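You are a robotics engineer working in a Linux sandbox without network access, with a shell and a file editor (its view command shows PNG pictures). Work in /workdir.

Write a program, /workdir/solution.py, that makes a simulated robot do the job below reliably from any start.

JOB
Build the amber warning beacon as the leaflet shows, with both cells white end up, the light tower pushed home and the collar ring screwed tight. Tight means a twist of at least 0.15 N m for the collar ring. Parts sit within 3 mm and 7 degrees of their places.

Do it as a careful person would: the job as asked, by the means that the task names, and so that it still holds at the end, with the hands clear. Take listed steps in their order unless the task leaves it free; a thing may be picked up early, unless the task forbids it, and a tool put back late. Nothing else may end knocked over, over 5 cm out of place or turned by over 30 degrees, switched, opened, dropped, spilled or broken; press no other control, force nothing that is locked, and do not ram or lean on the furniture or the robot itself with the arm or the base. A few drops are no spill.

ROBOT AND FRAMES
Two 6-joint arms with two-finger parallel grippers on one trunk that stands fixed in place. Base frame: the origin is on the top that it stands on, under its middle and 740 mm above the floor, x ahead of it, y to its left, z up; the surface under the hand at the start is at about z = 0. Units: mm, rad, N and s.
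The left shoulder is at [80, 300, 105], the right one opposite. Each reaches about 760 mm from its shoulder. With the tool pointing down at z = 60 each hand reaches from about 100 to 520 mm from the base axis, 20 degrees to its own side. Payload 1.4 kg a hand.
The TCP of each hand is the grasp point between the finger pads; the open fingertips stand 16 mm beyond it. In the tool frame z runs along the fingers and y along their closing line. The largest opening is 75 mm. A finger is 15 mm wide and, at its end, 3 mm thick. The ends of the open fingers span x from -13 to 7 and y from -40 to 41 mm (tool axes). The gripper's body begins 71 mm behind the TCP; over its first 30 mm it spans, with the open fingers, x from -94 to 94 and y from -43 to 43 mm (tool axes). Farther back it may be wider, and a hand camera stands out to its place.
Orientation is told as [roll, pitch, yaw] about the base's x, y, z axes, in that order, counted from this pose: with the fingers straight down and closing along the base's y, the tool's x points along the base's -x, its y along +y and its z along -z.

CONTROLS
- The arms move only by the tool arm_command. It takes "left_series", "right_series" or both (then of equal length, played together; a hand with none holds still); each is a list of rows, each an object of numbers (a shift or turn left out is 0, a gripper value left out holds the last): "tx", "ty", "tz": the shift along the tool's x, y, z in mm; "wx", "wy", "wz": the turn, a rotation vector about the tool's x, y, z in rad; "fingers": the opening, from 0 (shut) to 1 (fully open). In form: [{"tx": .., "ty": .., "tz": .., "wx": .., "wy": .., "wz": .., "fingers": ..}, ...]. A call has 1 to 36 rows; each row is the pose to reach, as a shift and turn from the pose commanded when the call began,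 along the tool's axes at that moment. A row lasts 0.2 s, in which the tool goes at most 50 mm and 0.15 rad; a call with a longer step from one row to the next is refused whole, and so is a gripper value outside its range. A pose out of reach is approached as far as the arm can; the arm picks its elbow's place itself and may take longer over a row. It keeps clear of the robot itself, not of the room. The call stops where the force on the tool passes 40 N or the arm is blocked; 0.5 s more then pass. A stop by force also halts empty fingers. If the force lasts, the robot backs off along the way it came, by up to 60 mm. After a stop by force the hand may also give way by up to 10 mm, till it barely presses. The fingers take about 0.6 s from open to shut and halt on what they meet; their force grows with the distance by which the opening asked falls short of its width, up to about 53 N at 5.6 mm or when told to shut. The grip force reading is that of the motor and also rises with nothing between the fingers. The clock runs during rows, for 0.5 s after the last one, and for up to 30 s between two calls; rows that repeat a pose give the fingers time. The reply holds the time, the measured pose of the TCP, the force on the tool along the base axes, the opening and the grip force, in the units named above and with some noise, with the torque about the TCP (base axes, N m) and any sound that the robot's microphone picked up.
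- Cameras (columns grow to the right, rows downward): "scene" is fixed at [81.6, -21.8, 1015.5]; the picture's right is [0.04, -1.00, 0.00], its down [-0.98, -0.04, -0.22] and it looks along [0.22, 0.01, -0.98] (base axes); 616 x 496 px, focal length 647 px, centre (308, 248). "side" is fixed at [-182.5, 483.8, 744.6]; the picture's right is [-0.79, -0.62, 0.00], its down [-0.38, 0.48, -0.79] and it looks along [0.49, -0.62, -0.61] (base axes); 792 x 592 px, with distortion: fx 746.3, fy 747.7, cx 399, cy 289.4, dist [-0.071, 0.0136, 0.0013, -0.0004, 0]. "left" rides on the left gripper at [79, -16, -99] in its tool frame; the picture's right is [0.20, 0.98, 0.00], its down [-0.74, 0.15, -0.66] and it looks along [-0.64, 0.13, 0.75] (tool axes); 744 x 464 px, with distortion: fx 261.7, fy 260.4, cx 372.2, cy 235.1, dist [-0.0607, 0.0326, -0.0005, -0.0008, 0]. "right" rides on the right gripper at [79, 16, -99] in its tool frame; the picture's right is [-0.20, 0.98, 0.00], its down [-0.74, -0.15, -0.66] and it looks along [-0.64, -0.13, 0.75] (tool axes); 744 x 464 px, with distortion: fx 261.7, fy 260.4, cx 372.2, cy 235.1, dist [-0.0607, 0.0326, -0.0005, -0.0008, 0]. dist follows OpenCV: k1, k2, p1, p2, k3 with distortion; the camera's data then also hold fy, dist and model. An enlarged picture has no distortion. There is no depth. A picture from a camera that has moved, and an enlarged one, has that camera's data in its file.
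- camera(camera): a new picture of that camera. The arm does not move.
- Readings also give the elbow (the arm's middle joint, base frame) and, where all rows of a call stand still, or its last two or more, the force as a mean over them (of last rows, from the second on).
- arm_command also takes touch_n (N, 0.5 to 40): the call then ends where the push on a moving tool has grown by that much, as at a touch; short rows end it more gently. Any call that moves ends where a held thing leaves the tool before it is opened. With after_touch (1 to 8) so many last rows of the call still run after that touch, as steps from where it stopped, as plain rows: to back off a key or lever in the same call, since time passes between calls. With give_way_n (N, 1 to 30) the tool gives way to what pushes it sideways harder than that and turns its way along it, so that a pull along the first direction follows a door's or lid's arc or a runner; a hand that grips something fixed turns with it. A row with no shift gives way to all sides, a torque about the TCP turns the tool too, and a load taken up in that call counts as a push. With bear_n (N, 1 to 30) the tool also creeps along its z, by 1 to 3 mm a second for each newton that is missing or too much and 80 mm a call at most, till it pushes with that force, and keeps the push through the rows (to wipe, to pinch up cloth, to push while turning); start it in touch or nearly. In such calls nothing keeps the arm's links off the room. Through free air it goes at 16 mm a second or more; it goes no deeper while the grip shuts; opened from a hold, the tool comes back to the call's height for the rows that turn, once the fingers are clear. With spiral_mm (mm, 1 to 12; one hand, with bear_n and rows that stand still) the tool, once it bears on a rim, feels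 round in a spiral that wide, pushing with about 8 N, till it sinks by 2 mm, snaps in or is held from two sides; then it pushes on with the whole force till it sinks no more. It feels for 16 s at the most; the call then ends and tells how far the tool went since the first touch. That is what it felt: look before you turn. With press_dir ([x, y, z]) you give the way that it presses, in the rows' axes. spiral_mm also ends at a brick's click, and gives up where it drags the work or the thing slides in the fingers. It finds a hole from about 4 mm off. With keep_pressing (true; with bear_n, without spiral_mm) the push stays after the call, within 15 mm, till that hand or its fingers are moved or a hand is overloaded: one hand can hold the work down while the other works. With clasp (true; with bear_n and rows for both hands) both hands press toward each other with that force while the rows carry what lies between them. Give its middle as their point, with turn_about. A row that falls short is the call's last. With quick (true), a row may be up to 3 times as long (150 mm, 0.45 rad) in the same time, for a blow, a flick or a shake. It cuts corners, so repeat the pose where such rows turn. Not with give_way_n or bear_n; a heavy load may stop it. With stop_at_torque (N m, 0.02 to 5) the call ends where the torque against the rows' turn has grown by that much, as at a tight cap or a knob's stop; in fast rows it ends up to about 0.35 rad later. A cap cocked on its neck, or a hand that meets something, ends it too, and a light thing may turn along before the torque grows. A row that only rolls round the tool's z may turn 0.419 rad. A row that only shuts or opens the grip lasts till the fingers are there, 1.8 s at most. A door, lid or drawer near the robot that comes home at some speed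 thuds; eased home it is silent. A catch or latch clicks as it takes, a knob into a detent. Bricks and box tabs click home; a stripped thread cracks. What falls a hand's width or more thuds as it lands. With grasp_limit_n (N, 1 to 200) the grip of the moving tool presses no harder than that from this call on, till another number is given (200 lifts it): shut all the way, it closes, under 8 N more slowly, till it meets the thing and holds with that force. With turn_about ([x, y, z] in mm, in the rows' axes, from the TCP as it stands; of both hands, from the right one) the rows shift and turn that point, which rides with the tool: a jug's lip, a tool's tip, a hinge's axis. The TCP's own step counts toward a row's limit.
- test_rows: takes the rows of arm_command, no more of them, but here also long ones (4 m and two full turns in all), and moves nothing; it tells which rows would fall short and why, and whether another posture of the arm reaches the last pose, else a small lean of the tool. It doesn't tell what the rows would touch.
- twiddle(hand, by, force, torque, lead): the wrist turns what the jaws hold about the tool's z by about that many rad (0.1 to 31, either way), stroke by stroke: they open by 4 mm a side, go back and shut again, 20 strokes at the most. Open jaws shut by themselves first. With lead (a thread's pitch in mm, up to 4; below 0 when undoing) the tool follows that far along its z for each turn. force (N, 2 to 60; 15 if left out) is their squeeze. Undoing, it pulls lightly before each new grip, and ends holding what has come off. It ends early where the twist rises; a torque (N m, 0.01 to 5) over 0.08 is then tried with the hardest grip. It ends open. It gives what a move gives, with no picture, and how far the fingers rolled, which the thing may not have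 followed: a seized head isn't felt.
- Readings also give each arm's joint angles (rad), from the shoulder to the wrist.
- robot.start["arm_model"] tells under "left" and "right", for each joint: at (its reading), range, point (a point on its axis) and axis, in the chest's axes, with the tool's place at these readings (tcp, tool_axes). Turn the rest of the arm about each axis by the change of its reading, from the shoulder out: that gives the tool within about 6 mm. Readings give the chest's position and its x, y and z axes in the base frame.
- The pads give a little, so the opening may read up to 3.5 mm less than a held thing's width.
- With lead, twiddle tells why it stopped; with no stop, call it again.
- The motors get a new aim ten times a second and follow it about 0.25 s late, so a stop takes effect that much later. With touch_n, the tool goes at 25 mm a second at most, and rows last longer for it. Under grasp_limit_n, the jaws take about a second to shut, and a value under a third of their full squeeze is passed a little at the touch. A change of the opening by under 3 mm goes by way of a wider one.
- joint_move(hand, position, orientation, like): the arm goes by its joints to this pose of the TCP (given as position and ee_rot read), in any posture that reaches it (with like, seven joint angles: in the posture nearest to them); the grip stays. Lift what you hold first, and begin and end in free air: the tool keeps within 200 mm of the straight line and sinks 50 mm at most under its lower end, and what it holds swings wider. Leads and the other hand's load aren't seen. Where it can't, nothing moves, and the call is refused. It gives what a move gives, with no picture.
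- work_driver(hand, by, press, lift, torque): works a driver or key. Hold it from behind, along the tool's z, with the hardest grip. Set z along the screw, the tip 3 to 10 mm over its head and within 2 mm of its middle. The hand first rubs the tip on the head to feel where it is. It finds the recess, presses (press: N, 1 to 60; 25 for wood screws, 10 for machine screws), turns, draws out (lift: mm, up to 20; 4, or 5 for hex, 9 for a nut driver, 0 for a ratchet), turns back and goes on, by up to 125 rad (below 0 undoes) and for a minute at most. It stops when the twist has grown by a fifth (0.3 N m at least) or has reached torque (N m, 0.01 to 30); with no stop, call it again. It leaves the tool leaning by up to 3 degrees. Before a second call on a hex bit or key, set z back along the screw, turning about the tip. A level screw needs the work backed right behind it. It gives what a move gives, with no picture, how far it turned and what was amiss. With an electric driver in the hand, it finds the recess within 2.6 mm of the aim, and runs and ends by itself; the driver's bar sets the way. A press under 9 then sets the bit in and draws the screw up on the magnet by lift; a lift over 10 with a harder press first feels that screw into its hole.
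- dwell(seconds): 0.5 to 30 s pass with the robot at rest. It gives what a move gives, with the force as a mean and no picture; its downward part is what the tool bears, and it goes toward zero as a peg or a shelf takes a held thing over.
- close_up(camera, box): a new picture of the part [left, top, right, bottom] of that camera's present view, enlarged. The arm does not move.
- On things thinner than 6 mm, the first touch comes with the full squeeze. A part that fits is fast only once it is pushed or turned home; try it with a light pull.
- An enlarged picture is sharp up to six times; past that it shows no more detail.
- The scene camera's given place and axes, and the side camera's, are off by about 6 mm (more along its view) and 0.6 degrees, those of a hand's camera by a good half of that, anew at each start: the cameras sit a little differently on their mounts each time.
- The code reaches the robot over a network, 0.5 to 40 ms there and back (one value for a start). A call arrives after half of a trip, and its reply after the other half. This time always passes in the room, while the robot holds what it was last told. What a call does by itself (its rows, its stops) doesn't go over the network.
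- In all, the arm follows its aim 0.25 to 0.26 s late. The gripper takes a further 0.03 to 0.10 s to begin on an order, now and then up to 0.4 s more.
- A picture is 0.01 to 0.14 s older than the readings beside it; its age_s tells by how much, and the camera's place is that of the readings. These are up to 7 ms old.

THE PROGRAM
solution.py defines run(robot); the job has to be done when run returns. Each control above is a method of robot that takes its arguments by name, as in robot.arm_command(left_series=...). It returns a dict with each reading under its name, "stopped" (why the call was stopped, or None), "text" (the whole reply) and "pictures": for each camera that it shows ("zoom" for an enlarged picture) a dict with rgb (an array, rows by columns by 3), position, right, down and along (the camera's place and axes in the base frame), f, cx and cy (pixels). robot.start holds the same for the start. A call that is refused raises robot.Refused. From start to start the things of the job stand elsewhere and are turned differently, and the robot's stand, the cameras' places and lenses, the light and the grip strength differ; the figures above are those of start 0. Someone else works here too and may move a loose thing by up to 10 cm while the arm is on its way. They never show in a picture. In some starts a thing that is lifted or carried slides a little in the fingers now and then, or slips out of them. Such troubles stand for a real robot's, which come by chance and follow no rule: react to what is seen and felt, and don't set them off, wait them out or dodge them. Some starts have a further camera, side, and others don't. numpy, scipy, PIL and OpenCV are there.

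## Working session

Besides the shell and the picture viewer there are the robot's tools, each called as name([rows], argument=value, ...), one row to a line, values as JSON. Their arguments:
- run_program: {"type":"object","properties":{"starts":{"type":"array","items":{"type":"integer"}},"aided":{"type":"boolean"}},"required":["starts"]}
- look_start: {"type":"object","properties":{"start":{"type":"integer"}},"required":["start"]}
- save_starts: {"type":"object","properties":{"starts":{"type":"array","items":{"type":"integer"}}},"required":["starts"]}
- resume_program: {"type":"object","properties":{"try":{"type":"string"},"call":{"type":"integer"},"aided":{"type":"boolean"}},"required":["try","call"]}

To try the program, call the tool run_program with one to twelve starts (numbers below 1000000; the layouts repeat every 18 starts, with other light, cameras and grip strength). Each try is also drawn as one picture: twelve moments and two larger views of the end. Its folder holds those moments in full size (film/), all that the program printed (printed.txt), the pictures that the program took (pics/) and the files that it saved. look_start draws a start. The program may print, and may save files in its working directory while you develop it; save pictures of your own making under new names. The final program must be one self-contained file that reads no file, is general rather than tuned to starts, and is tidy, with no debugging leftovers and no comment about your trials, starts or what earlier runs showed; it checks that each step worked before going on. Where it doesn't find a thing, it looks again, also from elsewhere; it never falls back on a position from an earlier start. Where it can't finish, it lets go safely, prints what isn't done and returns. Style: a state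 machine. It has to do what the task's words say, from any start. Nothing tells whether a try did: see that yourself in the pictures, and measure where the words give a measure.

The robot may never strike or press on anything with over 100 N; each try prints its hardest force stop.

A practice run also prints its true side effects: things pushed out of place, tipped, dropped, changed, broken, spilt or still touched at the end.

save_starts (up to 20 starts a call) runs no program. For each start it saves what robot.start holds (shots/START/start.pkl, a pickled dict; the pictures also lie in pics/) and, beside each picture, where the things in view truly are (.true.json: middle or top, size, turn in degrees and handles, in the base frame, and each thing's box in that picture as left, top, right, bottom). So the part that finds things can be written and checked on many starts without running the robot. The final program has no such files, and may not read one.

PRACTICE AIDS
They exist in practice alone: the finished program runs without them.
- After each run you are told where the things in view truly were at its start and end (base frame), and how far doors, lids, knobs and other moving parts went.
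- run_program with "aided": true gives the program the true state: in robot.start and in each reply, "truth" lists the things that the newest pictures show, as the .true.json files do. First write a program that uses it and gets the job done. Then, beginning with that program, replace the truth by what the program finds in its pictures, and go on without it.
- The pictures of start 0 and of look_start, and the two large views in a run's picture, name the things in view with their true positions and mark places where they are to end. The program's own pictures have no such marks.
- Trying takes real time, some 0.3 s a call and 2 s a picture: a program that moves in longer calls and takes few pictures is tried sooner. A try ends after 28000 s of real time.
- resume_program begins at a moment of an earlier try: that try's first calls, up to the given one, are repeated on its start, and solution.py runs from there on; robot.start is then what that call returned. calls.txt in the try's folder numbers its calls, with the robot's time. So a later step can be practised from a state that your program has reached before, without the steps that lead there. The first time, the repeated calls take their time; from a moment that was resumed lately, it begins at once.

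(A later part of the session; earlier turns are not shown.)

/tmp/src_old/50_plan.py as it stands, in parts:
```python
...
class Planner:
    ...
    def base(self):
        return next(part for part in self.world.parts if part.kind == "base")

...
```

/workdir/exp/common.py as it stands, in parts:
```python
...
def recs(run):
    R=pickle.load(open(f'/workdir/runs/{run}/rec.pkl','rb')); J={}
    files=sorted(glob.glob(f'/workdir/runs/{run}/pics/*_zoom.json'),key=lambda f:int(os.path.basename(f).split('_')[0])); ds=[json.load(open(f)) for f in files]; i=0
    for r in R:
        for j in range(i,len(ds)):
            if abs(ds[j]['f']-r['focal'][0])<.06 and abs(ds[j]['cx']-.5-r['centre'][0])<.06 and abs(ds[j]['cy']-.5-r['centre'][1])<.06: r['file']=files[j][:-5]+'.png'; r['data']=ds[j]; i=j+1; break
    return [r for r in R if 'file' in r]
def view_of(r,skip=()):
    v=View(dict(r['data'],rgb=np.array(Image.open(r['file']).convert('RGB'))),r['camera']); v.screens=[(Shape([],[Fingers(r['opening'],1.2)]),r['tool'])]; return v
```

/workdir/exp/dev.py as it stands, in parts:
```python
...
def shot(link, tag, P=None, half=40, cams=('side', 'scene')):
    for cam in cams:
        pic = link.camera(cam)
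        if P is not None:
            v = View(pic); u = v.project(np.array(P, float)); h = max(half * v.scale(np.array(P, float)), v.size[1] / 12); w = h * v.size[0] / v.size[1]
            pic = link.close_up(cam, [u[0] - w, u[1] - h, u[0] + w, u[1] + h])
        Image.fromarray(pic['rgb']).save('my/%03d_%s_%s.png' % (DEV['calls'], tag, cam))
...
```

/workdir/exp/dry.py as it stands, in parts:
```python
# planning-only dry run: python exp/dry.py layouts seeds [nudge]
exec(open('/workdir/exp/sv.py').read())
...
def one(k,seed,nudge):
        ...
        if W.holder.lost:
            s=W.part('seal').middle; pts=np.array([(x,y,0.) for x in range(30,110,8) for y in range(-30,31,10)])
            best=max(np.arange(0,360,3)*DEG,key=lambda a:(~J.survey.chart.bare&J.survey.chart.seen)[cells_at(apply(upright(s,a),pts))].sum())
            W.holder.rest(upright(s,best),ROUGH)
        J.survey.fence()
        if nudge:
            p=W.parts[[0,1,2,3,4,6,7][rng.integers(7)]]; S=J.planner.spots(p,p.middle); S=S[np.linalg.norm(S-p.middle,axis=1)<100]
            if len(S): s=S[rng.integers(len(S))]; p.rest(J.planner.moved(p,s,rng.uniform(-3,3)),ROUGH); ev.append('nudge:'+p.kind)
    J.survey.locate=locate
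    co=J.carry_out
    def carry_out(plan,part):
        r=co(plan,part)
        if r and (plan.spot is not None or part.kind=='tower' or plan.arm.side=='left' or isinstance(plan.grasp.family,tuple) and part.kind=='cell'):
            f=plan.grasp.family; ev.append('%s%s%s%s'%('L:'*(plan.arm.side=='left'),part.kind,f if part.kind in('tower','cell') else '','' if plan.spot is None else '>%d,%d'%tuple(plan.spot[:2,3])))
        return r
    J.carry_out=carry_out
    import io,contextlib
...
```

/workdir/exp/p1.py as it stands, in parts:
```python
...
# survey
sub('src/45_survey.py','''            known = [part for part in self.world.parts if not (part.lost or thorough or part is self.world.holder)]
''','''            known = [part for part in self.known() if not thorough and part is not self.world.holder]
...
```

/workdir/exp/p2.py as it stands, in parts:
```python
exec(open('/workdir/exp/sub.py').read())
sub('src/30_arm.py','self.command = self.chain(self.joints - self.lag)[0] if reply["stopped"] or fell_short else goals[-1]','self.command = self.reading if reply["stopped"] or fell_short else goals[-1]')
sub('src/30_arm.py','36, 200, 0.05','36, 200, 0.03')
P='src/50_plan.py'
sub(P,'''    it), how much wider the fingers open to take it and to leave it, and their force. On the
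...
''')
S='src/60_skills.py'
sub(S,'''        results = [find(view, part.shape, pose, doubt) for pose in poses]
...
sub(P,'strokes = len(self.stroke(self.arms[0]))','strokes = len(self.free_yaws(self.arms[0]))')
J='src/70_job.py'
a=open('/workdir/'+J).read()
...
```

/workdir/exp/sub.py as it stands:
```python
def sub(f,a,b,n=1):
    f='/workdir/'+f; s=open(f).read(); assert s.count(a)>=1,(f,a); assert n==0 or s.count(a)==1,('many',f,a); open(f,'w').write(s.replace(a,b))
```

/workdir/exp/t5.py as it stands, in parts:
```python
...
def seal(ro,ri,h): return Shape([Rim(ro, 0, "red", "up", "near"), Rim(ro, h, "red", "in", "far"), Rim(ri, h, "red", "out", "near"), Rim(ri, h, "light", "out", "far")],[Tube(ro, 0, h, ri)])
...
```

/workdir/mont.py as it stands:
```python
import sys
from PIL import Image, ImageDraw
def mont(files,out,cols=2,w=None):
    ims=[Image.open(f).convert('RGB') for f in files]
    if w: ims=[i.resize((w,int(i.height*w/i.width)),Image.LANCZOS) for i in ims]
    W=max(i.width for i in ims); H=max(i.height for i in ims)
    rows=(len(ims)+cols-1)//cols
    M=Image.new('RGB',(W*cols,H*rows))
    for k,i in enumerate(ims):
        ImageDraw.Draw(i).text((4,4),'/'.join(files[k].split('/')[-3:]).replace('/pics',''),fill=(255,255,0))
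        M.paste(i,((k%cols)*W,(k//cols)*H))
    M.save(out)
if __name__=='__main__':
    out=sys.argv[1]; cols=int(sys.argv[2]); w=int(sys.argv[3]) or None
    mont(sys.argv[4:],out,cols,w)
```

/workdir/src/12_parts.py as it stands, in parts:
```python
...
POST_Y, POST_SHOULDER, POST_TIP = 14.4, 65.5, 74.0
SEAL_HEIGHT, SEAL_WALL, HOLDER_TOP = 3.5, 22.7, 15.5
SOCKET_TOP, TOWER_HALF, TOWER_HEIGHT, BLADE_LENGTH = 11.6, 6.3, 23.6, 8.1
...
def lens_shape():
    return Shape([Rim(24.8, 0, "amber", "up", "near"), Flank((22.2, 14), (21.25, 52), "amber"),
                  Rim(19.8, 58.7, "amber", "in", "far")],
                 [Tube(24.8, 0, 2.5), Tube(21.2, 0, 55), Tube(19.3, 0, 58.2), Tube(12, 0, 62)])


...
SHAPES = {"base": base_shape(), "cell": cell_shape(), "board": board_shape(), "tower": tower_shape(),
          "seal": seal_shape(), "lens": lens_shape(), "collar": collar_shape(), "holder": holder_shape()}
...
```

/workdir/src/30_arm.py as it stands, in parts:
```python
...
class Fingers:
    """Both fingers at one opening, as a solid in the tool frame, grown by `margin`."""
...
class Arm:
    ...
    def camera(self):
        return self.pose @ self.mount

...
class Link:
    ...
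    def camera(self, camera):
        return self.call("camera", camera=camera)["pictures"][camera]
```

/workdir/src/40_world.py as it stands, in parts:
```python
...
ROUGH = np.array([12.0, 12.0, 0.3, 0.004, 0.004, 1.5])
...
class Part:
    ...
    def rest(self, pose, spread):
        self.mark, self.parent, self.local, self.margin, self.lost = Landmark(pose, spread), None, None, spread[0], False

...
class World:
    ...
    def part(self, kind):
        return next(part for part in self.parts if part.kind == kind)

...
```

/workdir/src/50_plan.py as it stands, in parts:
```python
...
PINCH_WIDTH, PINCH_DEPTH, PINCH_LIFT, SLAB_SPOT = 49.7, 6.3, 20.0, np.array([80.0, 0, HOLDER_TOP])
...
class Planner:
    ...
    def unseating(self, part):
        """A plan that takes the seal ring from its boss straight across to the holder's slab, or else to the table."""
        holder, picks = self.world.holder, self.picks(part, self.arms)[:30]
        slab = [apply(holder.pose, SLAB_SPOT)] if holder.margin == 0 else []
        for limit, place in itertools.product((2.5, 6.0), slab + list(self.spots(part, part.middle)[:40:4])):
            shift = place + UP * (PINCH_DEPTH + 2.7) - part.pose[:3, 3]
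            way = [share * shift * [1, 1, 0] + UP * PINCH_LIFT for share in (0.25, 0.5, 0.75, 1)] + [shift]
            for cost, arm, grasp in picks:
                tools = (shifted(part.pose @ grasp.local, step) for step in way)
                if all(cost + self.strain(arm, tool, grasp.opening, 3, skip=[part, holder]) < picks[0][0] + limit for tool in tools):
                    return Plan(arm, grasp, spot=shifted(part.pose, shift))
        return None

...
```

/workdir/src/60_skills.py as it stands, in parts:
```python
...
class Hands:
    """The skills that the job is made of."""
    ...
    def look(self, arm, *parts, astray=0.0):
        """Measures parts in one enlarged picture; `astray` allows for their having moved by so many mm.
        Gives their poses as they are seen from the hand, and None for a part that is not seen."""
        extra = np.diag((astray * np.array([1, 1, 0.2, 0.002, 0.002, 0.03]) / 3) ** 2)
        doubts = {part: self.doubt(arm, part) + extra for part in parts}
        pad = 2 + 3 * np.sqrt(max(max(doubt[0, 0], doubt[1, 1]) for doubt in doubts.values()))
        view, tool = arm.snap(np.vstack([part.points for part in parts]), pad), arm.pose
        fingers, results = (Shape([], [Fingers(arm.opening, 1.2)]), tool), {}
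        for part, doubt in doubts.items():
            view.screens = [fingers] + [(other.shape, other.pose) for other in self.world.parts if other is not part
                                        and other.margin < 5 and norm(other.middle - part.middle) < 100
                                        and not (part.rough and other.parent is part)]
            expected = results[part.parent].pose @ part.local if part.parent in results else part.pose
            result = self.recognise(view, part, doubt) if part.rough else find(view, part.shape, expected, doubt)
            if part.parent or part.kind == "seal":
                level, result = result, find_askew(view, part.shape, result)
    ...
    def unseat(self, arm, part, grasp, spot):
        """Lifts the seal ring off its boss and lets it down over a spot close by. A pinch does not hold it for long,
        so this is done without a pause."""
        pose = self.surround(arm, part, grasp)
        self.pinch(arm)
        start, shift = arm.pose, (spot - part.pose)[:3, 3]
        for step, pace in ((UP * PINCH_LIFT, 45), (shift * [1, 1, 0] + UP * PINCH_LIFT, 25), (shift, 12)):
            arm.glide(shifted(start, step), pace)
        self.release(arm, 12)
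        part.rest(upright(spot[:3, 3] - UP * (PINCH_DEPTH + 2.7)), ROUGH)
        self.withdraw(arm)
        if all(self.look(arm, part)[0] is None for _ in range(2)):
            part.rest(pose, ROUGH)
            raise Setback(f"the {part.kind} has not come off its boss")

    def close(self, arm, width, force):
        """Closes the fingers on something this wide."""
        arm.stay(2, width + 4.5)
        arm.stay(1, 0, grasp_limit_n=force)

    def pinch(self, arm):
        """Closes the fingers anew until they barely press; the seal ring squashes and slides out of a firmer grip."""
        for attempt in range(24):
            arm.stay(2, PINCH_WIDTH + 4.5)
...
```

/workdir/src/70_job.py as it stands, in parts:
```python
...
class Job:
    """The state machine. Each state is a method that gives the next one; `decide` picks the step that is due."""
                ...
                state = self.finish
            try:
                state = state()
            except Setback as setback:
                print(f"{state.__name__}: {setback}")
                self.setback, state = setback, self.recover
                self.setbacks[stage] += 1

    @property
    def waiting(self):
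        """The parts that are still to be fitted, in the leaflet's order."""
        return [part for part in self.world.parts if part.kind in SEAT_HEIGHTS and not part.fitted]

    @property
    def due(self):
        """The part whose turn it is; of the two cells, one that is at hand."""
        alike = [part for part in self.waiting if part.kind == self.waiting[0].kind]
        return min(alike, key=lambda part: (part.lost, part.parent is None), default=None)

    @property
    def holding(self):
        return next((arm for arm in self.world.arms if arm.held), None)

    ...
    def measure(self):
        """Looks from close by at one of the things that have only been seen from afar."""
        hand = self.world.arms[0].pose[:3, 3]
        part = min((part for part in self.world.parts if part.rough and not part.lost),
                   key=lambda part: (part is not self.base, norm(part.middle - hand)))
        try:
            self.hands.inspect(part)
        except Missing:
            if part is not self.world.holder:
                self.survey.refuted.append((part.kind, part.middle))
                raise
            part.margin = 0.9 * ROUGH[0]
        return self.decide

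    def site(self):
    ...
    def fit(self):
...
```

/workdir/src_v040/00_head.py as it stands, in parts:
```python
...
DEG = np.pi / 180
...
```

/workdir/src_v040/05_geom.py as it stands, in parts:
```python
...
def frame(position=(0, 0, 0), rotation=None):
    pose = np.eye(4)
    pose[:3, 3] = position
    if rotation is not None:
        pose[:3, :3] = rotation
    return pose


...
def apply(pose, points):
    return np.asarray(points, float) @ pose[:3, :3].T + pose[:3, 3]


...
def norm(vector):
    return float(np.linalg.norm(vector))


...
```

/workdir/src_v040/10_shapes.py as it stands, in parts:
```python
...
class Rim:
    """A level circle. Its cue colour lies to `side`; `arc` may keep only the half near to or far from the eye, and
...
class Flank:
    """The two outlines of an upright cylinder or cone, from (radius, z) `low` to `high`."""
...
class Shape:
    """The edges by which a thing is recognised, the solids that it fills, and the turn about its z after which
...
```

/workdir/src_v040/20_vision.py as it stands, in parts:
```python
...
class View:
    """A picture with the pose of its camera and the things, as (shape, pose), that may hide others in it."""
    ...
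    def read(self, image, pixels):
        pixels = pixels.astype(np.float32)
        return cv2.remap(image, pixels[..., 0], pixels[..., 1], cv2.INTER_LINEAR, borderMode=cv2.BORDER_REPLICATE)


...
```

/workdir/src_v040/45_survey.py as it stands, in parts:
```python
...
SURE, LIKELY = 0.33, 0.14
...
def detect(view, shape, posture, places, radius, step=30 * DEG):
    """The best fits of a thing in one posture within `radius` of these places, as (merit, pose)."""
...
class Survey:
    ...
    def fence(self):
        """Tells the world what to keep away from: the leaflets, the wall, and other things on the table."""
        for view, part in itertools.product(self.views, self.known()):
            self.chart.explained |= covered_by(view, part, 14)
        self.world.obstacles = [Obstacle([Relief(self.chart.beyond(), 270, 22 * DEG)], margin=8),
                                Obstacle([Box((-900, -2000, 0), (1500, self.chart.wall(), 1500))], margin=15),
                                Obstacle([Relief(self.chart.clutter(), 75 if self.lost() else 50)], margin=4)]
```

```bash
cd /workdir && python - <<'EOF'
exec(open('exp/sub.py').read())
f='src/45_survey.py'
sub(f,'''                part.rest(pose, ROUGH)
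                if kind == "seal" and self.world.holder.lost:
                    self.find_holder(view, place)

    def find_holder(self, view, place):
        holder = self.world.holder
        merit, pose = max(detect(view, holder.shape, frame(), [place], 6, 4 * DEG), key=first, default=(0, None))
        if merit > LIKELY:
            holder.rest(pose, ROUGH * [1, 1, 1, 1, 1, 0.04])
''','''                part.rest(pose, ROUGH)

    def find_holder(self, seal):
        """Finds the holder under the seal ring, with the camera of the hand that is over it."""
        arm, holder = min(self.world.arms, key=lambda arm: norm(arm.pose[:3, 3] - seal.middle)), self.world.holder
        view = View(self.link.camera(arm.side), arm.camera, [arm.fingers, (seal.shape, seal.pose)])
        merit, pose = max(detect(view, holder.shape, frame(), [seal.middle], 6, 3 * DEG), key=first, default=(0, None))
        if merit > SURE:
            holder.rest(pose, ROUGH * [1, 1, 1, 1, 1, 0.04])
            self.fence()
''')
sub('src/30_arm.py','''    @property
    def handicap(self):''','''    @property
    def fingers(self):
        """The shape and pose of the fingers, which hide things from the hand's camera."""
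        return Shape([], [Fingers(self.opening, 1.2)]), self.pose

    @property
    def handicap(self):''')
sub('src/60_skills.py','fingers, results = (Shape([], [Fingers(arm.opening, 1.2)]), tool), {}','fingers, results = arm.fingers, {}')
sub('src/70_job.py','''            if part is not self.world.holder:
                self.survey.refuted.append((part.kind, part.middle))
                raise
            part.margin = 0.9 * ROUGH[0]
        return self.decide''','''            self.survey.refuted.append((part.kind, part.middle))
            raise
        if part.on_boss:
            self.survey.find_holder(part)
        return self.decide''')
sub('src/50_plan.py','slab = [apply(holder.pose, SLAB_SPOT)] if holder.margin == 0 else []','slab = [] if holder.lost else [apply(holder.pose, SLAB_SPOT)]')
sub('exp/dry.py',"J.survey.locate=locate","J.survey.locate=locate; J.survey.find_holder=lambda s: None")
EOF
grep -n "lost" src/40_world.py src/50_plan.py; python exp/a15.py | grep -i "lens\|seal"
```

```text
src/40_world.py:23:        self.lost = True
src/40_world.py:26:        self.mark, self.parent, self.local, self.margin, self.lost = Landmark(pose, spread), None, None, spread[0], False
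src/50_plan.py:201:        slab = [] if holder.lost else [apply(holder.pose, SLAB_SPOT)]
('lens', 'dxy')  n 4 mean 1.532 sd 0.509
('lens', 'dz')  n 4 mean -1.336 sd 0.221
('lens', np.int64(0)) ('Rim', 24.8, np.float64(0.0), 'amber', 'up', 'near') n 4 mean 0.317 sd 0.242
('lens', np.int64(1)) ('Flank', '', '', 'amber', '', '') n 4 mean 0.006 sd 0.036
('lens', np.int64(2)) ('Rim', 19.8, np.float64(58.7), 'amber', 'in', 'far') n 4 mean 0.529 sd 0.189
('seal', 'dxy')  n 4 mean 0.204 sd 0.056
('seal', 'dz')  n 4 mean -0.001 sd 0.446
('seal', np.int64(0)) ('Rim', 24.65, np.float64(0.0), 'red', 'up', 'near') n 4 mean 0.026 sd 0.019
('seal', np.int64(1)) ('Rim', 24.5, np.float64(3.5), 'red', 'in', 'far') n 4 mean -0.056 sd 0.080
('seal', np.int64(2)) ('Rim', 20.6, np.float64(3.5), 'red', 'out', 'near') n 4 mean -0.078 sd 0.166
('seal', np.int64(3)) ('Rim', 20.9, np.float64(3.5), 'light', 'out', 'far') n 4 mean -0.057 sd 0.030
```

```bash
cd /workdir && python - <<'EOF'
exec(open('exp/sub.py').read())
sub('src/12_parts.py','Rim(24.8, 0, "amber", "up", "near")','Rim(24.55, 0, "amber", "up", "near")')
sub('src/12_parts.py','Rim(19.8, 58.7, "amber", "in", "far")','Rim(19.3, 58.7, "amber", "in", "far")')
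EOF
python exp/a15.py | grep -i "lens"
cat > exp/a19.py <<'EOF'
exec(open('/workdir/exp/common.py').read())
def lens(a,b,c=58.7): return Shape([Rim(a, 0, "amber", "up", "near"), Flank((22.2, 14), (21.25, 52), "amber"), Rim(b, c, "amber", "in", "far")],SHAPES['lens'].solids)
V=[]
for run in sorted(os.listdir('runs')):
    if run[:3] not in('033','036') or not os.path.exists(f'runs/{run}/rec.pkl'): continue
    for r in recs(run):
        if r['name'].split('_')[1:]==['lens'] and not r['held'] and r['fits'][-1]['quality']>.6: V.append((view_of(r),r['fits'][-1],r['opening']))
print(len(V))
for a,b in((24.8,19.8),(24.55,19.3),(24.8,19.3),(24.55,19.8)):
    S=lens(a,b); F=[fit(v,S,f['pose'],[2,2,3,.005,.005,.03],1.0) for v,f,o in V]
    for name,sel in(('far',[o>74 for *_,o in V]),('near',[o<74 for *_,o in V])):
        G=[f for f,s in zip(F,sel) if s]; print(a,b,name,len(G),'q %.2f z %.2f sd %.2f'%(np.mean([f.quality for f in G]),np.mean([f.pose[2,3] for f in G]),np.std([f.pose[2,3] for f in G])))
EOF
python exp/a19.py
```

```text
('lens', 'dxy')  n 4 mean 1.108 sd 0.631
('lens', 'dz')  n 4 mean -1.003 sd 0.186
('lens', np.int64(0)) ('Rim', 24.55, np.float64(0.0), 'amber', 'up', 'near') n 4 mean 0.358 sd 0.317
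('lens', np.int64(1)) ('Flank', '', '', 'amber', '', '') n 4 mean 0.070 sd 0.046
('lens', np.int64(2)) ('Rim', 19.3, np.float64(58.7), 'amber', 'in', 'far') n 4 mean 0.272 sd 0.199
30
24.8 19.8 far 15 q 0.83 z -0.57 sd 0.56
24.8 19.8 near 15 q 0.82 z -0.56 sd 0.25
24.55 19.3 far 15 q 0.76 z 0.43 sd 0.60
24.55 19.3 near 15 q 0.73 z 0.32 sd 0.27
24.8 19.3 far 15 q 0.79 z 0.36 sd 0.53
24.8 19.3 near 15 q 0.75 z 0.07 sd 0.28
24.55 19.8 far 15 q 0.82 z -0.38 sd 0.60
24.55 19.8 near 15 q 0.87 z -0.45 sd 0.22
```

```bash
cd /workdir && python - <<'EOF'
exec(open('exp/sub.py').read())
sub('src/12_parts.py','Rim(24.55, 0, "amber", "up", "near")','Rim(24.6, 0, "amber", "up", "near")')
sub('src/12_parts.py','Rim(19.3, 58.7, "amber", "in", "far")','Rim(19.6, 58.7, "amber", "in", "far")')
EOF
cat > exp/r1.py <<'EOF'
RESUME='/workdir/runs/036_start146/state_308.pkl'
Hands.pinched=49.0
_dec=Job.decide
def decide(self):
    if self.world.part('seal').fitted: shot(self.hands.link,'end',self.base.pose[:3,3]+[0,0,50],cams=('scene',)); return None
    return _dec(self)
Job.decide=decide
EOF
./build.sh exp/dev.py exp/r1.py; sed -n 305,311p runs/036_start146/calls.txt
```

```text
2507 solution.py
305 453.5 s arm_command
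306 455.3 s arm_command
307 460.7 s arm_command
308 460.7 s close_up
309 464.5 s arm_command
310 464.5 s close_up
311 465.6 s arm_command
```

resume_program(try="036_start146", call=308, aided=true)

```text
start 146: the program ran to its end; ended at 536 s after 70 calls; force stops 0; side effects: none; picture: runs/041_start146/film.png
truly, at the start (base frame, mm): beacon base middle [307.0, -328.0, 37.0], turned -73.0 degrees; blue cell middle [472.0, -148.0, 14.0], turned 168.0 degrees; round flasher board middle [353.0, -83.0, 6.0], turned -21.0 degrees; seal ring middle [296.0, -224.0, 27.0], turned 85.0 degrees; amber lens middle [265.0, -416.0, 31.0], turned 176.0 degrees; light tower middle [384.0, -449.0, 7.0], turned 46.0 degrees; collar ring middle [192.0, -312.0, 10.0], turned -55.0 degrees; parts holder middle [334.0, -228.0, 15.0], turned -95.0 degrees; red lens middle [388.0, 160.0, 22.0], turned -94.0 degrees; light bar base middle [273.0, 205.0, 16.0], turned -90.0 degrees; leaflet middle [539.0, -443.0, 133.0], turned -94.0 degrees; leaflet middle [617.0, 205.0, 133.0], turned -90.0 degrees; flasher board middle [416.0, 64.0, 21.0], turned -90.0 degrees; flasher board middle [372.0, 64.0, 21.0], turned -90.0 degrees; parts holder middle [393.0, 40.0, 10.0], turned -90.0 degrees; flasher board middle [416.0, 16.0, 21.0], turned -90.0 degrees
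truly, at the end (base frame, mm): beacon base middle [305.0, -331.0, 37.0], turned -157.0 degrees; blue cell middle [314.0, -327.0, 52.0], turned 153.0 degrees; blue cell middle [297.0, -334.0, 52.0], turned -50.0 degrees; round flasher board middle [306.0, -331.0, 72.0], turned -157.0 degrees; seal ring middle [305.0, -331.0, 48.0], turned 59.0 degrees; amber lens middle [265.0, -416.0, 31.0], turned 176.0 degrees; light tower middle [306.0, -331.0, 86.0], turned 23.0 degrees; collar ring middle [192.0, -312.0, 10.0], turned -55.0 degrees; red lens middle [388.0, 160.0, 22.0], turned -94.0 degrees; parts holder middle [334.0, -228.0, 15.0], turned -95.0 degrees; light bar base middle [273.0, 205.0, 16.0], turned -90.0 degrees; leaflet middle [617.0, 205.0, 133.0], turned -90.0 degrees; flasher board middle [416.0, 64.0, 21.0], turned -90.0 degrees; flasher board middle [372.0, 64.0, 21.0], turned -90.0 degrees; leaflet middle [539.0, -443.0, 133.0], turned -94.0 degrees; parts holder middle [393.0, 40.0, 10.0], turned -90.0 degrees
```

```bash
cd /workdir && grep -v "FINGERS\|fingers =>\|STATE" runs/041_start146/log.txt | sed 's/ T \[[^]]*\]//; s/ sd \[[^]]*\]//' | cut -c1-170; ls runs/041_start146/my
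```

```text
[308 0s] == UNSEAT seal
[308 0s] UNSEATING seal
[308 0s] unseating => ('right', [0.52, 0.0], 'skew 0', 0.0, '[ 381.3 -236.6   24.4] yaw 1.8 tilt 0.0') cpu 0.4
[308 0s] UNSEAT right seal  
[309 464s]    arm r 10  F [0.9, -0.1, 1.3] w 64.0 0.1  
[310 464s] look seal q 0.96 n 145 moved [-0.15 -0.49 -0.09] [-0.2  0.4  0. ] -> [ 300.1 -229.    24.8] yaw 1.8 tilt 0.5
[311 465s]    arm r 1  F [0.1, 0.1, 0.3] w 64.0 0.2  
[312 466s]    arm r 2  F [2.4, -0.4, 1.4] w 64.0 0.1  
[313 466s] look seal q 0.93 n 135 moved [-0.42 -0.09 -0.27] [-0.2  0.4  0. ] -> [ 299.8 -228.8   24.6] yaw 1.4 tilt 0.5
[314 467s]    arm r 3  F [-0.7, -0.8, 0.3] w 64.0 0.0  
[315 467s] look seal q 0.87 n 129 moved [-0.05 -0.19 -0.14] [-0.1  0.3  0. ] -> [ 300.1 -228.9   24.7] yaw 1.2 tilt 0.4
[316 469s]    arm r 2  F [-0.8, -0.1, -0.3] w 54.0 0.0  
[317 470s]    arm r 1  F [-0.7, -0.3, -0.2] w 49.2 0.7  
[318 470s]    arm r 1  F [-0.2, 0.1, 1.2] w 49.2 0.8  
[319 471s]    arm r 1  F [0.3, 0.4, 0.9] w 49.2 1.2  
[320 472s]    arm r 1  F [-1.9, -0.2, -0.7] w 49.2 0.6  
[321 473s]    arm r 4  F [-2.3, -0.5, -0.8] w 49.2 0.8  
[322 474s]    arm r 2  F [0.0, 0.6, 0.9] w 49.2 0.8  
[323 475s]    arm r 2  F [1.3, 0.0, -1.4] w 61.2 0.0  
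[324 476s]    arm r 1 {'grasp_limit_n': 200} F [0.6, -0.2, -1.0] w 61.2 0.1  
[325 477s]    arm r 2  F [-0.6, -0.5, -0.9] w 61.2 0.0  
[326 477s] look seal q 0.33 n 57 moved [-3.23  0.02  0.51] [ 0.2 -0.3  0. ] -> [ 378.  -236.6   25.5] yaw 0.0 tilt 0.3
[326 477s] look seal q 0.00 n 0 moved [0. 0. 0.] [0. 0. 0.] -> [ 381.3 -236.6    0. ] yaw 0.0 tilt 0.0
[326 477s] look seal q 0.78 n 134 moved [0.25 0.9  1.71] [-0.2  0.2 -0. ] -> [ 381.5 -235.7   17.2] yaw -0.0 tilt 0.3
[326 477s] == FETCH seal
[326 477s] DIRECT seal
[326 477s] direct => (np.float64(0.74), ('right', [1, 0], 'skew 0', 28, False)) cpu 1.8
[326 477s] PICK right seal 
[327 481s]    arm r 3  F [-2.6, -1.4, -0.2] w 18.4 0.0  
[328 481s] look seal q 0.98 n 147 moved [-0.56  1.06  1.53] [-0.1  0.1 -0. ] -> [ 381.5 -234.4   17.1] yaw 3.9 tilt 0.1
[329 482s]    arm r 1  F [-0.1, -0.4, -1.0] w 18.4 0.1  
[330 482s]    arm r 1  F [0.7, 0.4, 0.0] w 18.4 0.0  
[331 482s] look seal q 0.97 n 143 moved [-0.8   0.91  1.07] [0.  0.2 0. ] -> [ 381.2 -234.    16.8] yaw 4.4 tilt 0.1
[332 484s]    arm r 4  F [-0.4, 0.5, 1.1] w 18.4 0.1  
[333 485s]    arm r 1  F [-1.5, -0.1, -0.4] w 18.4 0.0  
[334 485s] look seal q 0.99 n 141 moved [-0.77 -0.17  0.96] [0.1 0.2 0. ] -> [ 381.  -234.8   16.7] yaw 3.9 tilt 0.2
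[335 486s]    arm r 2  F [-0.6, -0.3, 0.0] w 8.6 0.1  
[336 487s]    arm r 1 {'grasp_limit_n': 15} F [-0.2, 1.1, 0.2] w 4.2 17.7  
[337 488s]    arm r 3  F [2.3, 0.7, -0.5] w 4.2 17.8  
[338 488s] look seal q 0.83 n 100 moved [0.28 0.29 0.48] [-2.1  0.2  0. ] -> [ 380.1 -234.5   29.7] yaw 3.6 tilt 2.4
[338 488s] == FIT seal
[338 488s] INSERT right seal 22
[339 492s]    arm r 11  F [1.4, -0.2, 0.6] w 4.2 17.6  
[339 492s] ALIGN right seal 64 1.5
[340 492s] look base q 0.82 n 203 moved [ 0.32 -0.34  0.  ] [-0.1 -0.1 -0.2] -> [ 309.5 -336.1    0. ] yaw 22.0 tilt 0.1
[340 492s] look seal q 0.76 n 91 moved [-0.17  0.15  0.21] [-0.5  0.4  0. ] -> [ 308.8 -335.4  110.3] yaw -22.5 tilt 1.0
[340 492s]   off seal away -0.66 side 0.23 h 64.04 [-0.   0.1  0.6]
[341 495s]    arm r 7  F [0.5, -0.3, 0.6] w 4.2 17.5  
[341 495s] ALIGN right seal 30 0.45
[342 495s] look base q 0.81 n 184 moved [ 0.12 -0.2   0.1 ] [-0.1 -0.1 -0.1] -> [ 309.4 -336.1    0.1] yaw 21.9 tilt 0.1
[342 495s] look seal q 0.88 n 90 moved [-0.35  0.4   0.83] [-0.3 -0.   0. ] -> [ 307.8 -335.    78.7] yaw -22.7 tilt 0.4
[342 495s]   off seal away -1.31 side 0.01 h 31.80 [-0.  -0.5  0.4]
[343 496s]    arm r 1  F [-2.4, 0.5, -0.8] w 4.2 18.2  
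[344 496s] look base q 0.80 n 176 moved [-0.14 -0.65 -0.07] [-0.1  0.  -0.1] -> [ 309.2 -336.6   -0. ] yaw 21.9 tilt 0.1
[344 496s] look seal q 0.94 n 93 moved [-0.34  0.37  0.71] [-0.2  0.4  0. ] -> [ 307.9 -335.2   76.3] yaw -23.0 tilt 0.5
[344 496s]   off seal away -1.32 side 0.28 h 29.67 [0.  0.1 0.1]
[345 498s]    arm r 1  F [0.1, 0.8, -0.7] w 4.2 17.5  
[346 498s] look base q 0.80 n 176 moved [-0.18 -0.45  0.18] [-0.1 -0.1  0. ] -> [ 309.1 -336.5    0.2] yaw 22.0 tilt 0.1
[346 498s] look seal q 0.93 n 91 moved [-0.31  0.35  0.59] [-0.3  0.5  0. ] -> [ 308.4 -335.3   76.4] yaw -23.0 tilt 0.7
[346 498s]   off seal away -0.70 side 0.51 h 29.59 [0.  0.2 0. ]
[347 500s]    arm r 1  F [-0.6, 0.3, -0.8] w 4.2 17.6  
[348 500s] look base q 0.83 n 184 moved [-0.09 -0.17  0.12] [-0.1 -0.   0.1] -> [ 309.2 -336.3    0.1] yaw 22.1 tilt 0.1
[348 500s] look seal q 0.92 n 94 moved [-0.33  0.37  0.83] [-0.1  0.   0. ] -> [ 309.2 -336.3   77.4] yaw -23.1 tilt 0.2
[348 500s]   off seal away 0.58 side -0.22 h 30.48 [ 0.  -0.2 -0.3]
[349 502s]    arm r 5  F [0.4, -0.7, 0.1] w 4.2 17.7  
[350 503s]    arm r 2  F [-0.3, 0.1, 0.2] w 6.8 0.1  
[351 504s]    arm r 1 {'grasp_limit_n': 200} F [0.2, 0.0, 0.0] w 6.8 0.0  
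[352 505s]    arm r 4  F [-0.6, -0.2, 0.2] w 6.8 0.0  
[352 505s] == SETTLE seal
[352 505s] CENTRE_SEAL right
[352 505s] STRADDLE right 0.589118054163206 41 70
[353 506s]    arm r 1  F [0.3, -0.3, -1.0] w 6.8 0.1  
[354 509s]    arm r 11  F [0.4, -0.7, 0.9] w 69.8 0.0  
[355 509s] look base q 0.79 n 181 moved [0.42 0.35 0.58] [ 0.1 -0.2  0.5] -> [ 309.7 -335.8    0.6] yaw 22.5 tilt 0.2
[356 511s]    arm r 8  F [0.0, 0.4, 0.4] w 69.8 0.1  
[357 511s] look base q 0.77 n 177 moved [0.3  0.65 0.02] [ 0.1 -0.1  0.2] -> [ 309.8 -335.3    0. ] yaw 22.5 tilt 0.2
[358 513s]    arm r 2  F [0.3, 0.3, 0.1] w 69.8 0.0  
[359 514s]    arm r 1  F [-0.2, 0.2, 0.2] w 69.8 0.1  
[360 516s]    arm r 1 {'grasp_limit_n': 8} F [0.3, -0.7, -0.4] w 49.2 7.5  
[361 518s]    arm r 2  F [-0.1, -0.5, -0.3] w 69.2 0.0  
[362 518s]    arm r 1 {'grasp_limit_n': 200} F [-0.8, 0.0, -0.1] w 69.2 0.0  
[362 518s] STRADDLE right -0.9816782726316908 41 70
[363 521s]    arm r 13  F [1.7, -0.8, 0.4] w 69.2 0.0  
[364 521s] look base q 0.79 n 188 moved [ 0.03 -0.24  0.11] [-0.3 -0.  -0. ] -> [ 309.6 -336.     0.1] yaw 22.3 tilt 0.3
[365 523s]    arm r 1  F [-0.8, 1.0, -0.7] w 69.2 0.1  
[366 523s]    arm r 1  F [0.9, 0.5, 0.4] w 69.2 0.2  
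[367 524s]    arm r 1  F [-0.3, -0.2, -0.9] w 69.2 0.2  
[368 525s]    arm r 1  F [1.4, 0.0, -0.2] w 69.2 0.1  
[369 526s]    arm r 1  F [0.5, -0.2, 0.0] w 69.2 0.0  
[370 526s]    arm r 1  F [0.4, -0.1, 0.1] w 69.2 0.1  
[371 528s]    arm r 1 {'grasp_limit_n': 8} F [0.4, -0.2, 0.0] w 49.2 10.8  
[372 530s]    arm r 2  F [0.2, 0.3, 0.8] w 69.0 0.2  
[373 530s]    arm r 1 {'grasp_limit_n': 200} F [0.1, -0.9, -0.2] w 69.0 0.1  
[374 531s]    arm r 3  F [-1.2, 0.0, -0.5] w 69.0 0.2  
[374 531s] == CHECK seal
[374 531s] INSPECT base seal
[375 534s]    arm r 12  F [0.8, 0.1, 0.1] w 75.0 0.1  
[376 534s] look base q 0.76 n 169 moved [-0.22  0.64  1.06] [-0.1 -0.  -0.4] -> [ 309.4 -335.2    1.1] yaw 21.9 tilt 0.1
[376 534s] look seal q 0.80 n 93 moved [-0.18 -0.01 -0.14] [-0.3 -0.5  0. ] -> [ 309.2 -335.1   46.9] yaw -23.1 tilt 0.7
[378 534s] END cpu 15
310_seal.jpg
313_seal.jpg
315_seal.jpg
326_seal.jpg
328_seal.jpg
331_seal.jpg
334_seal.jpg
338_seal.jpg
340_base_seal.jpg
342_base_seal.jpg
344_base_seal.jpg
346_base_seal.jpg
348_base_seal.jpg
355_base.jpg
357_base.jpg
364_base.jpg
376_base_seal.jpg
378_end_scene.png
```

```bash
cd /workdir && d=runs/041_start146/my; python mont.py pics/m1.png 3 480 $d/326_seal.jpg $d/334_seal.jpg $d/338_seal.jpg $d/340_base_seal.jpg $d/348_base_seal.jpg $d/355_base.jpg $d/357_base.jpg $d/364_base.jpg $d/376_base_seal.jpg
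```

```text
(no output)
```

View /workdir/pics/m1.png

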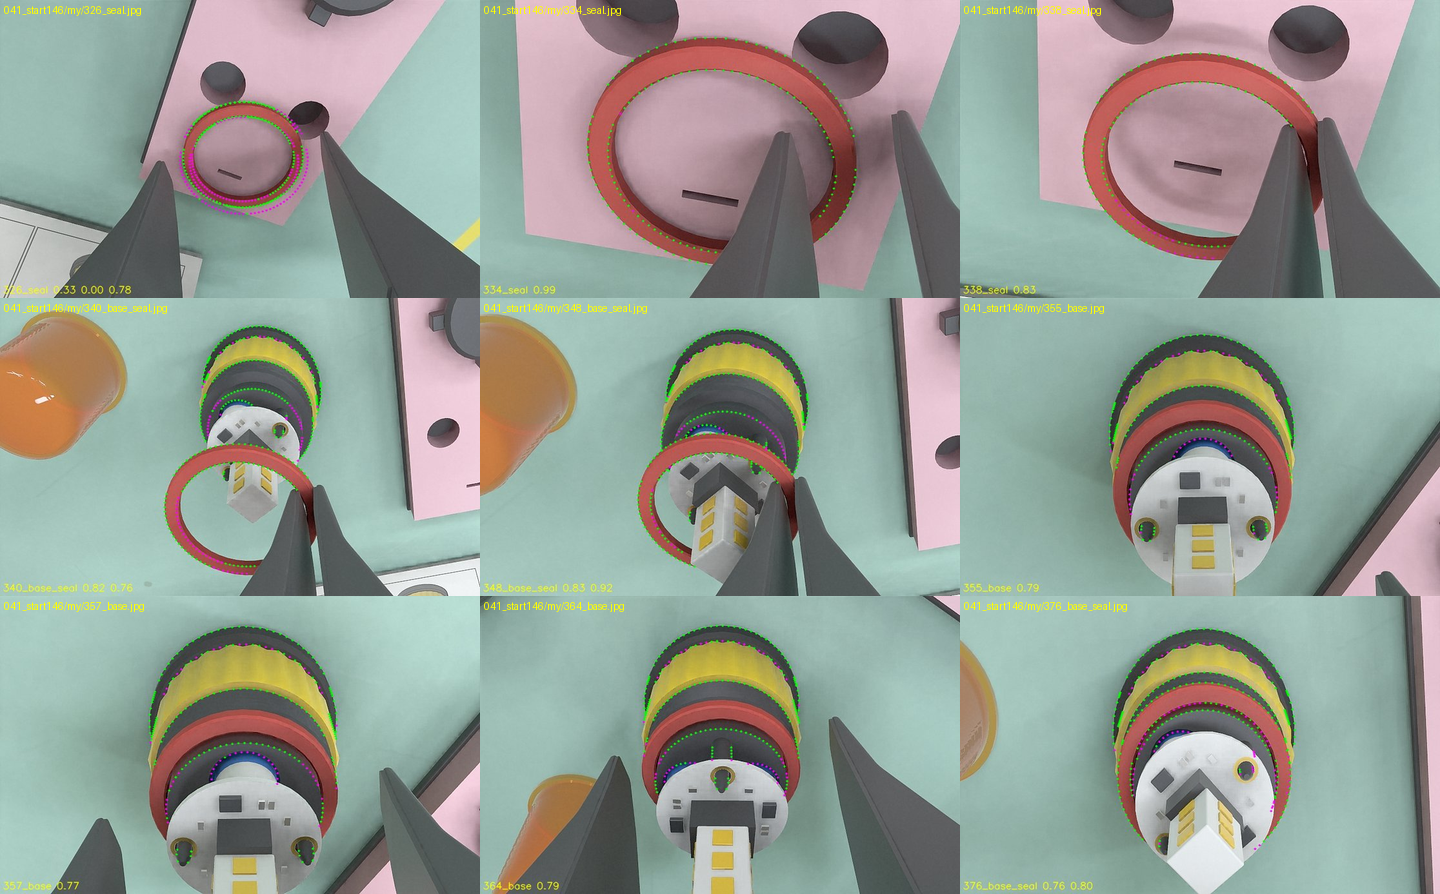

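```bash
cd /workdir && sed -i 's/SEAL_HEIGHT, SEAL_WALL, HOLDER_TOP = 3.5, 22.7, 15.5/SEAL_HEIGHT, SEAL_WALL, HOLDER_TOP = 3.5, 22.7, 16.0/' src/12_parts.py; (OMP_NUM_THREADS=1 python exp/dry.py "range(18)" "[1]" > exp/dry1.txt 2>&1 &) ; ./sm.sh 036 150 5; n=$(grep -n "cannot be lined" runs/036_start147/log.txt | head -1 | cut -d: -f1); sed -n "$((n-62)),$((n+3))p" runs/036_start147/log.txt | grep -v "  arm r\|look base" | sed 's/ T \[[^]]*\]//; s/ sd \[[^]]*\]//' | cut -c1-150
```

```text
--- 146 (layout 2) [538 757s] END cpu 318  Not done: fitting the seal, fitting the lens, fitting the collar, tigh
[121 239s]  fetch the cell is not where it was expected | must_see:1750 < pick:1789 < carry_out:2201
[127 251s]  measure the cell is not where it was expected | inspect:1773 < measure:2166
[194 321s]  fit the right arm did not get there: stopped in row 1 (right hand): the held thing left the tool; the commanded pose is now the measured o
[357 531s]  fetch the seal is not where it was expected | must_see:1750 < pick:1814 < carry_out:2201
[415 592s]  fit the seal is not where it was expected | must_see:1750 < target:1875 < target:2435 < align:1881
--- 147 (layout 3) [672 906s] END cpu 249 tighten => 0.373 The beacon is built.
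[94 163s]  fit the cell cannot be lined up with its seat | align:1889 < insert:1896
[102 170s]  fit the cell has slid too far in the fingers | align:1886 < insert:1896
[112 185s]  set_aside the cell is not where it was expected | must_see:1750 < put_down:1865 < set_aside:2209
[137 210s]  fit the base is not where it was expected | must_see:1750 < target:1875 < target:2435 < align:1881
[230 334s]  check the cell does not sit in its place | check:2248
--- 148 (layout 4) [482 676s] END cpu 170 tighten => 0.381 The beacon is built.
[221 322s]  fetch the seal is not where it was expected | must_see:1750 < pick:1814 < carry_out:2201
--- 149 (layout 5) [490 686s] END cpu 198 tighten => 0.295 The beacon is built.
[201 284s]  fit the base is not where it was expected | must_see:1750 < target:1872 < target:2435 < align:1881
--- 150 (layout 6) [1147 1979s] END cpu 1554  Not done: fitting the cell, fitting the board, fitting the tower, fitt
[145 254s]  check the cell does not sit in its place | check:2248
[173 280s]  check the cell does not sit in its place | check:2248
[184 291s]  fetch the fingers are not round the cell | pick:1797 < carry_out:2201 < fetch:2190
[200 312s]  fetch the fingers are not round the cell | pick:1797 < carry_out:2201 < fetch:2190
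[267 383s]  check the cell does not sit in its place | check:2248
--- 151 (layout 7) [523 726s] END cpu 258 tighten => 0.350 The beacon is built.
[311 434s]  fetch the lens is not where it was expected | must_see:1750 < pick:1789 < carry_out:2201
[317 444s]  measure the lens is not where it was expected | inspect:1773 < measure:2166
[343 476s]  fit the lens has slid too far in the fingers | align:1886 < insert:1896
[65 134s] look cell q 0.84 n 95 moved [-1.13  0.24 -0.01] [ 0.2  0.1 -0. ] -> [377.8 108.7   0.1] yaw 1.9 tilt 0.3
[69 136s] look cell q 0.81 n 91 moved [-0.43 -0.56 -0.17] [ 0.3  0.1 -0. ] -> [378.2 107.9  -0.1] yaw 2.3 tilt 0.4
[73 140s] look cell q 0.78 n 65 moved [-0.8  -0.65  0.63] [ 0.8 -0.9 -0. ] -> [376.3 106.8  16.7] yaw 2.5 tilt 0.8
[73 140s] STATE 73 fit
[73 140s] == FIT cell
[73 140s] INSERT right cell 3
[74 144s] ALIGN right cell 26 1.5
[75 144s] look cell q 0.86 n 71 moved [-1.3  -0.37 -1.52] [ 0.2 -0.2  0.1] -> [ 309.  -178.6   73.3] yaw -18.9 tilt 1.6
[75 144s]   off cell away 3.89 side -0.39 h 34.10 [ 0.6 -1.6  0.2]
[77 146s] look cell q 0.86 n 71 moved [-0.54 -0.23  0.19] [ 0.1 -0.6  0.1] -> [ 307.1 -178.9   73.1] yaw -18.9 tilt 1.2
[77 146s]   off cell away 2.62 side -0.22 h 34.95 [ 0.5 -1.9 -0.2]
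[79 147s] look cell q 0.41 n 34 moved [-3.54 -1.34  0.08] [-1.6 13.1  0.2] -> [ 307.1 -178.2   71.5] yaw -18.8 tilt 12.6
[79 147s] look cell q 0.79 n 64 moved [-0.72 -0.93  1.3 ] [-4.4 -0.1  1. ] -> [ 306.4 -179.2   72.8] yaw -18.3 tilt 13.7
[79 147s]   off cell away 2.60 side 0.14 h 36.17 [-5.8 12.4  2.1]
[81 150s] look cell q 0.56 n 45 moved [-2.03 -1.14  0.62] [-0.   1.7  0. ] -> [ 312.3 -176.4   71.4] yaw -19.8 tilt 1.5
[81 150s] look cell q 0.83 n 44 moved [-5.58 -2.14  2.27] [-6.8 12.  -0.6] -> [ 306.8 -178.5   73.7] yaw -20.5 tilt 12.5
[81 150s]   off cell away 11.14 side 1.23 h 35.25 [ 1.  -1.1 -0.2]
[83 152s] look cell q 0.61 n 36 moved [-7.03 -2.37  0.82] [-2.6 14.4  0.2] -> [ 309.2 -177.5   72.9] yaw -19.9 tilt 11.9
[83 152s] look cell q 0.80 n 45 moved [-2.4  -1.17  0.92] [-5.   0.4 -1.6] -> [ 306.8 -178.6   73.8] yaw -22.0 tilt 13.7
[83 152s]   off cell away 12.93 side 1.52 h 34.98 [ 1.6 -2.8 -0.5]
[85 154s] look cell q 0.58 n 34 moved [-7.31 -2.44  0.99] [-2.9 14.8  0.2] -> [ 309.5 -177.3   73.1] yaw -19.6 tilt 11.9
[85 154s] look cell q 0.76 n 50 moved [-1.89 -0.93  0.97] [-3.1 -1.4  0.6] -> [ 307.6 -178.3   74. ] yaw -19.3 tilt 11.4
[85 154s]   off cell away 13.74 side 1.64 h 34.95 [ 1.  -2.9 -0.2]
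[87 156s] look cell q 0.47 n 28 moved [-7.43 -2.55  1.04] [-1.9 13.5  0.1] -> [ 310.2 -178.4   73.3] yaw -19.4 tilt 10.4
[87 156s] look cell q 0.86 n 48 moved [-2.62 -1.1   1.07] [-3.9 -2.2  0.7] -> [ 307.6 -179.5   74.4] yaw -19.0 tilt 9.6
[87 156s]   off cell away 3.52 side 1.11 h 36.85 [-4.8  8.1  0.9]
[89 158s] look cell q 0.70 n 42 moved [-1.87 -0.78  2.04] [-0.3  0.5 -0.1] -> [ 310.9 -177.4   74. ] yaw -19.7 tilt 2.1
[89 158s]   off cell away 8.99 side 1.68 h 35.92 [ 1.  -1.5  0.3]
[91 160s] look cell q 0.78 n 53 moved [-4.69 -1.36 -0.04] [-0.8  9.8 -0.1] -> [ 309.8 -177.    72.9] yaw -20.2 tilt 7.3
[91 160s]   off cell away 10.79 side 1.84 h 34.87 [ 1.3 -0.9 -0.5]
[93 161s] look cell q 0.70 n 38 moved [-1.96 -0.88  0.81] [-1.5  2.9 -0. ] -> [ 313.5 -176.3   73.7] yaw -19.7 tilt 0.2
[93 161s]   off cell away 11.73 side 1.88 h 35.46 [ 2.  -4.3  0.4]
[94 163s] !! SETBACK fit the cell cannot be lined up with its seat | align:1889 < g:2379 < insert:1896 < g:2379
[94 163s] == RECOVER cell
[95 164s] STATE 95 fit
```

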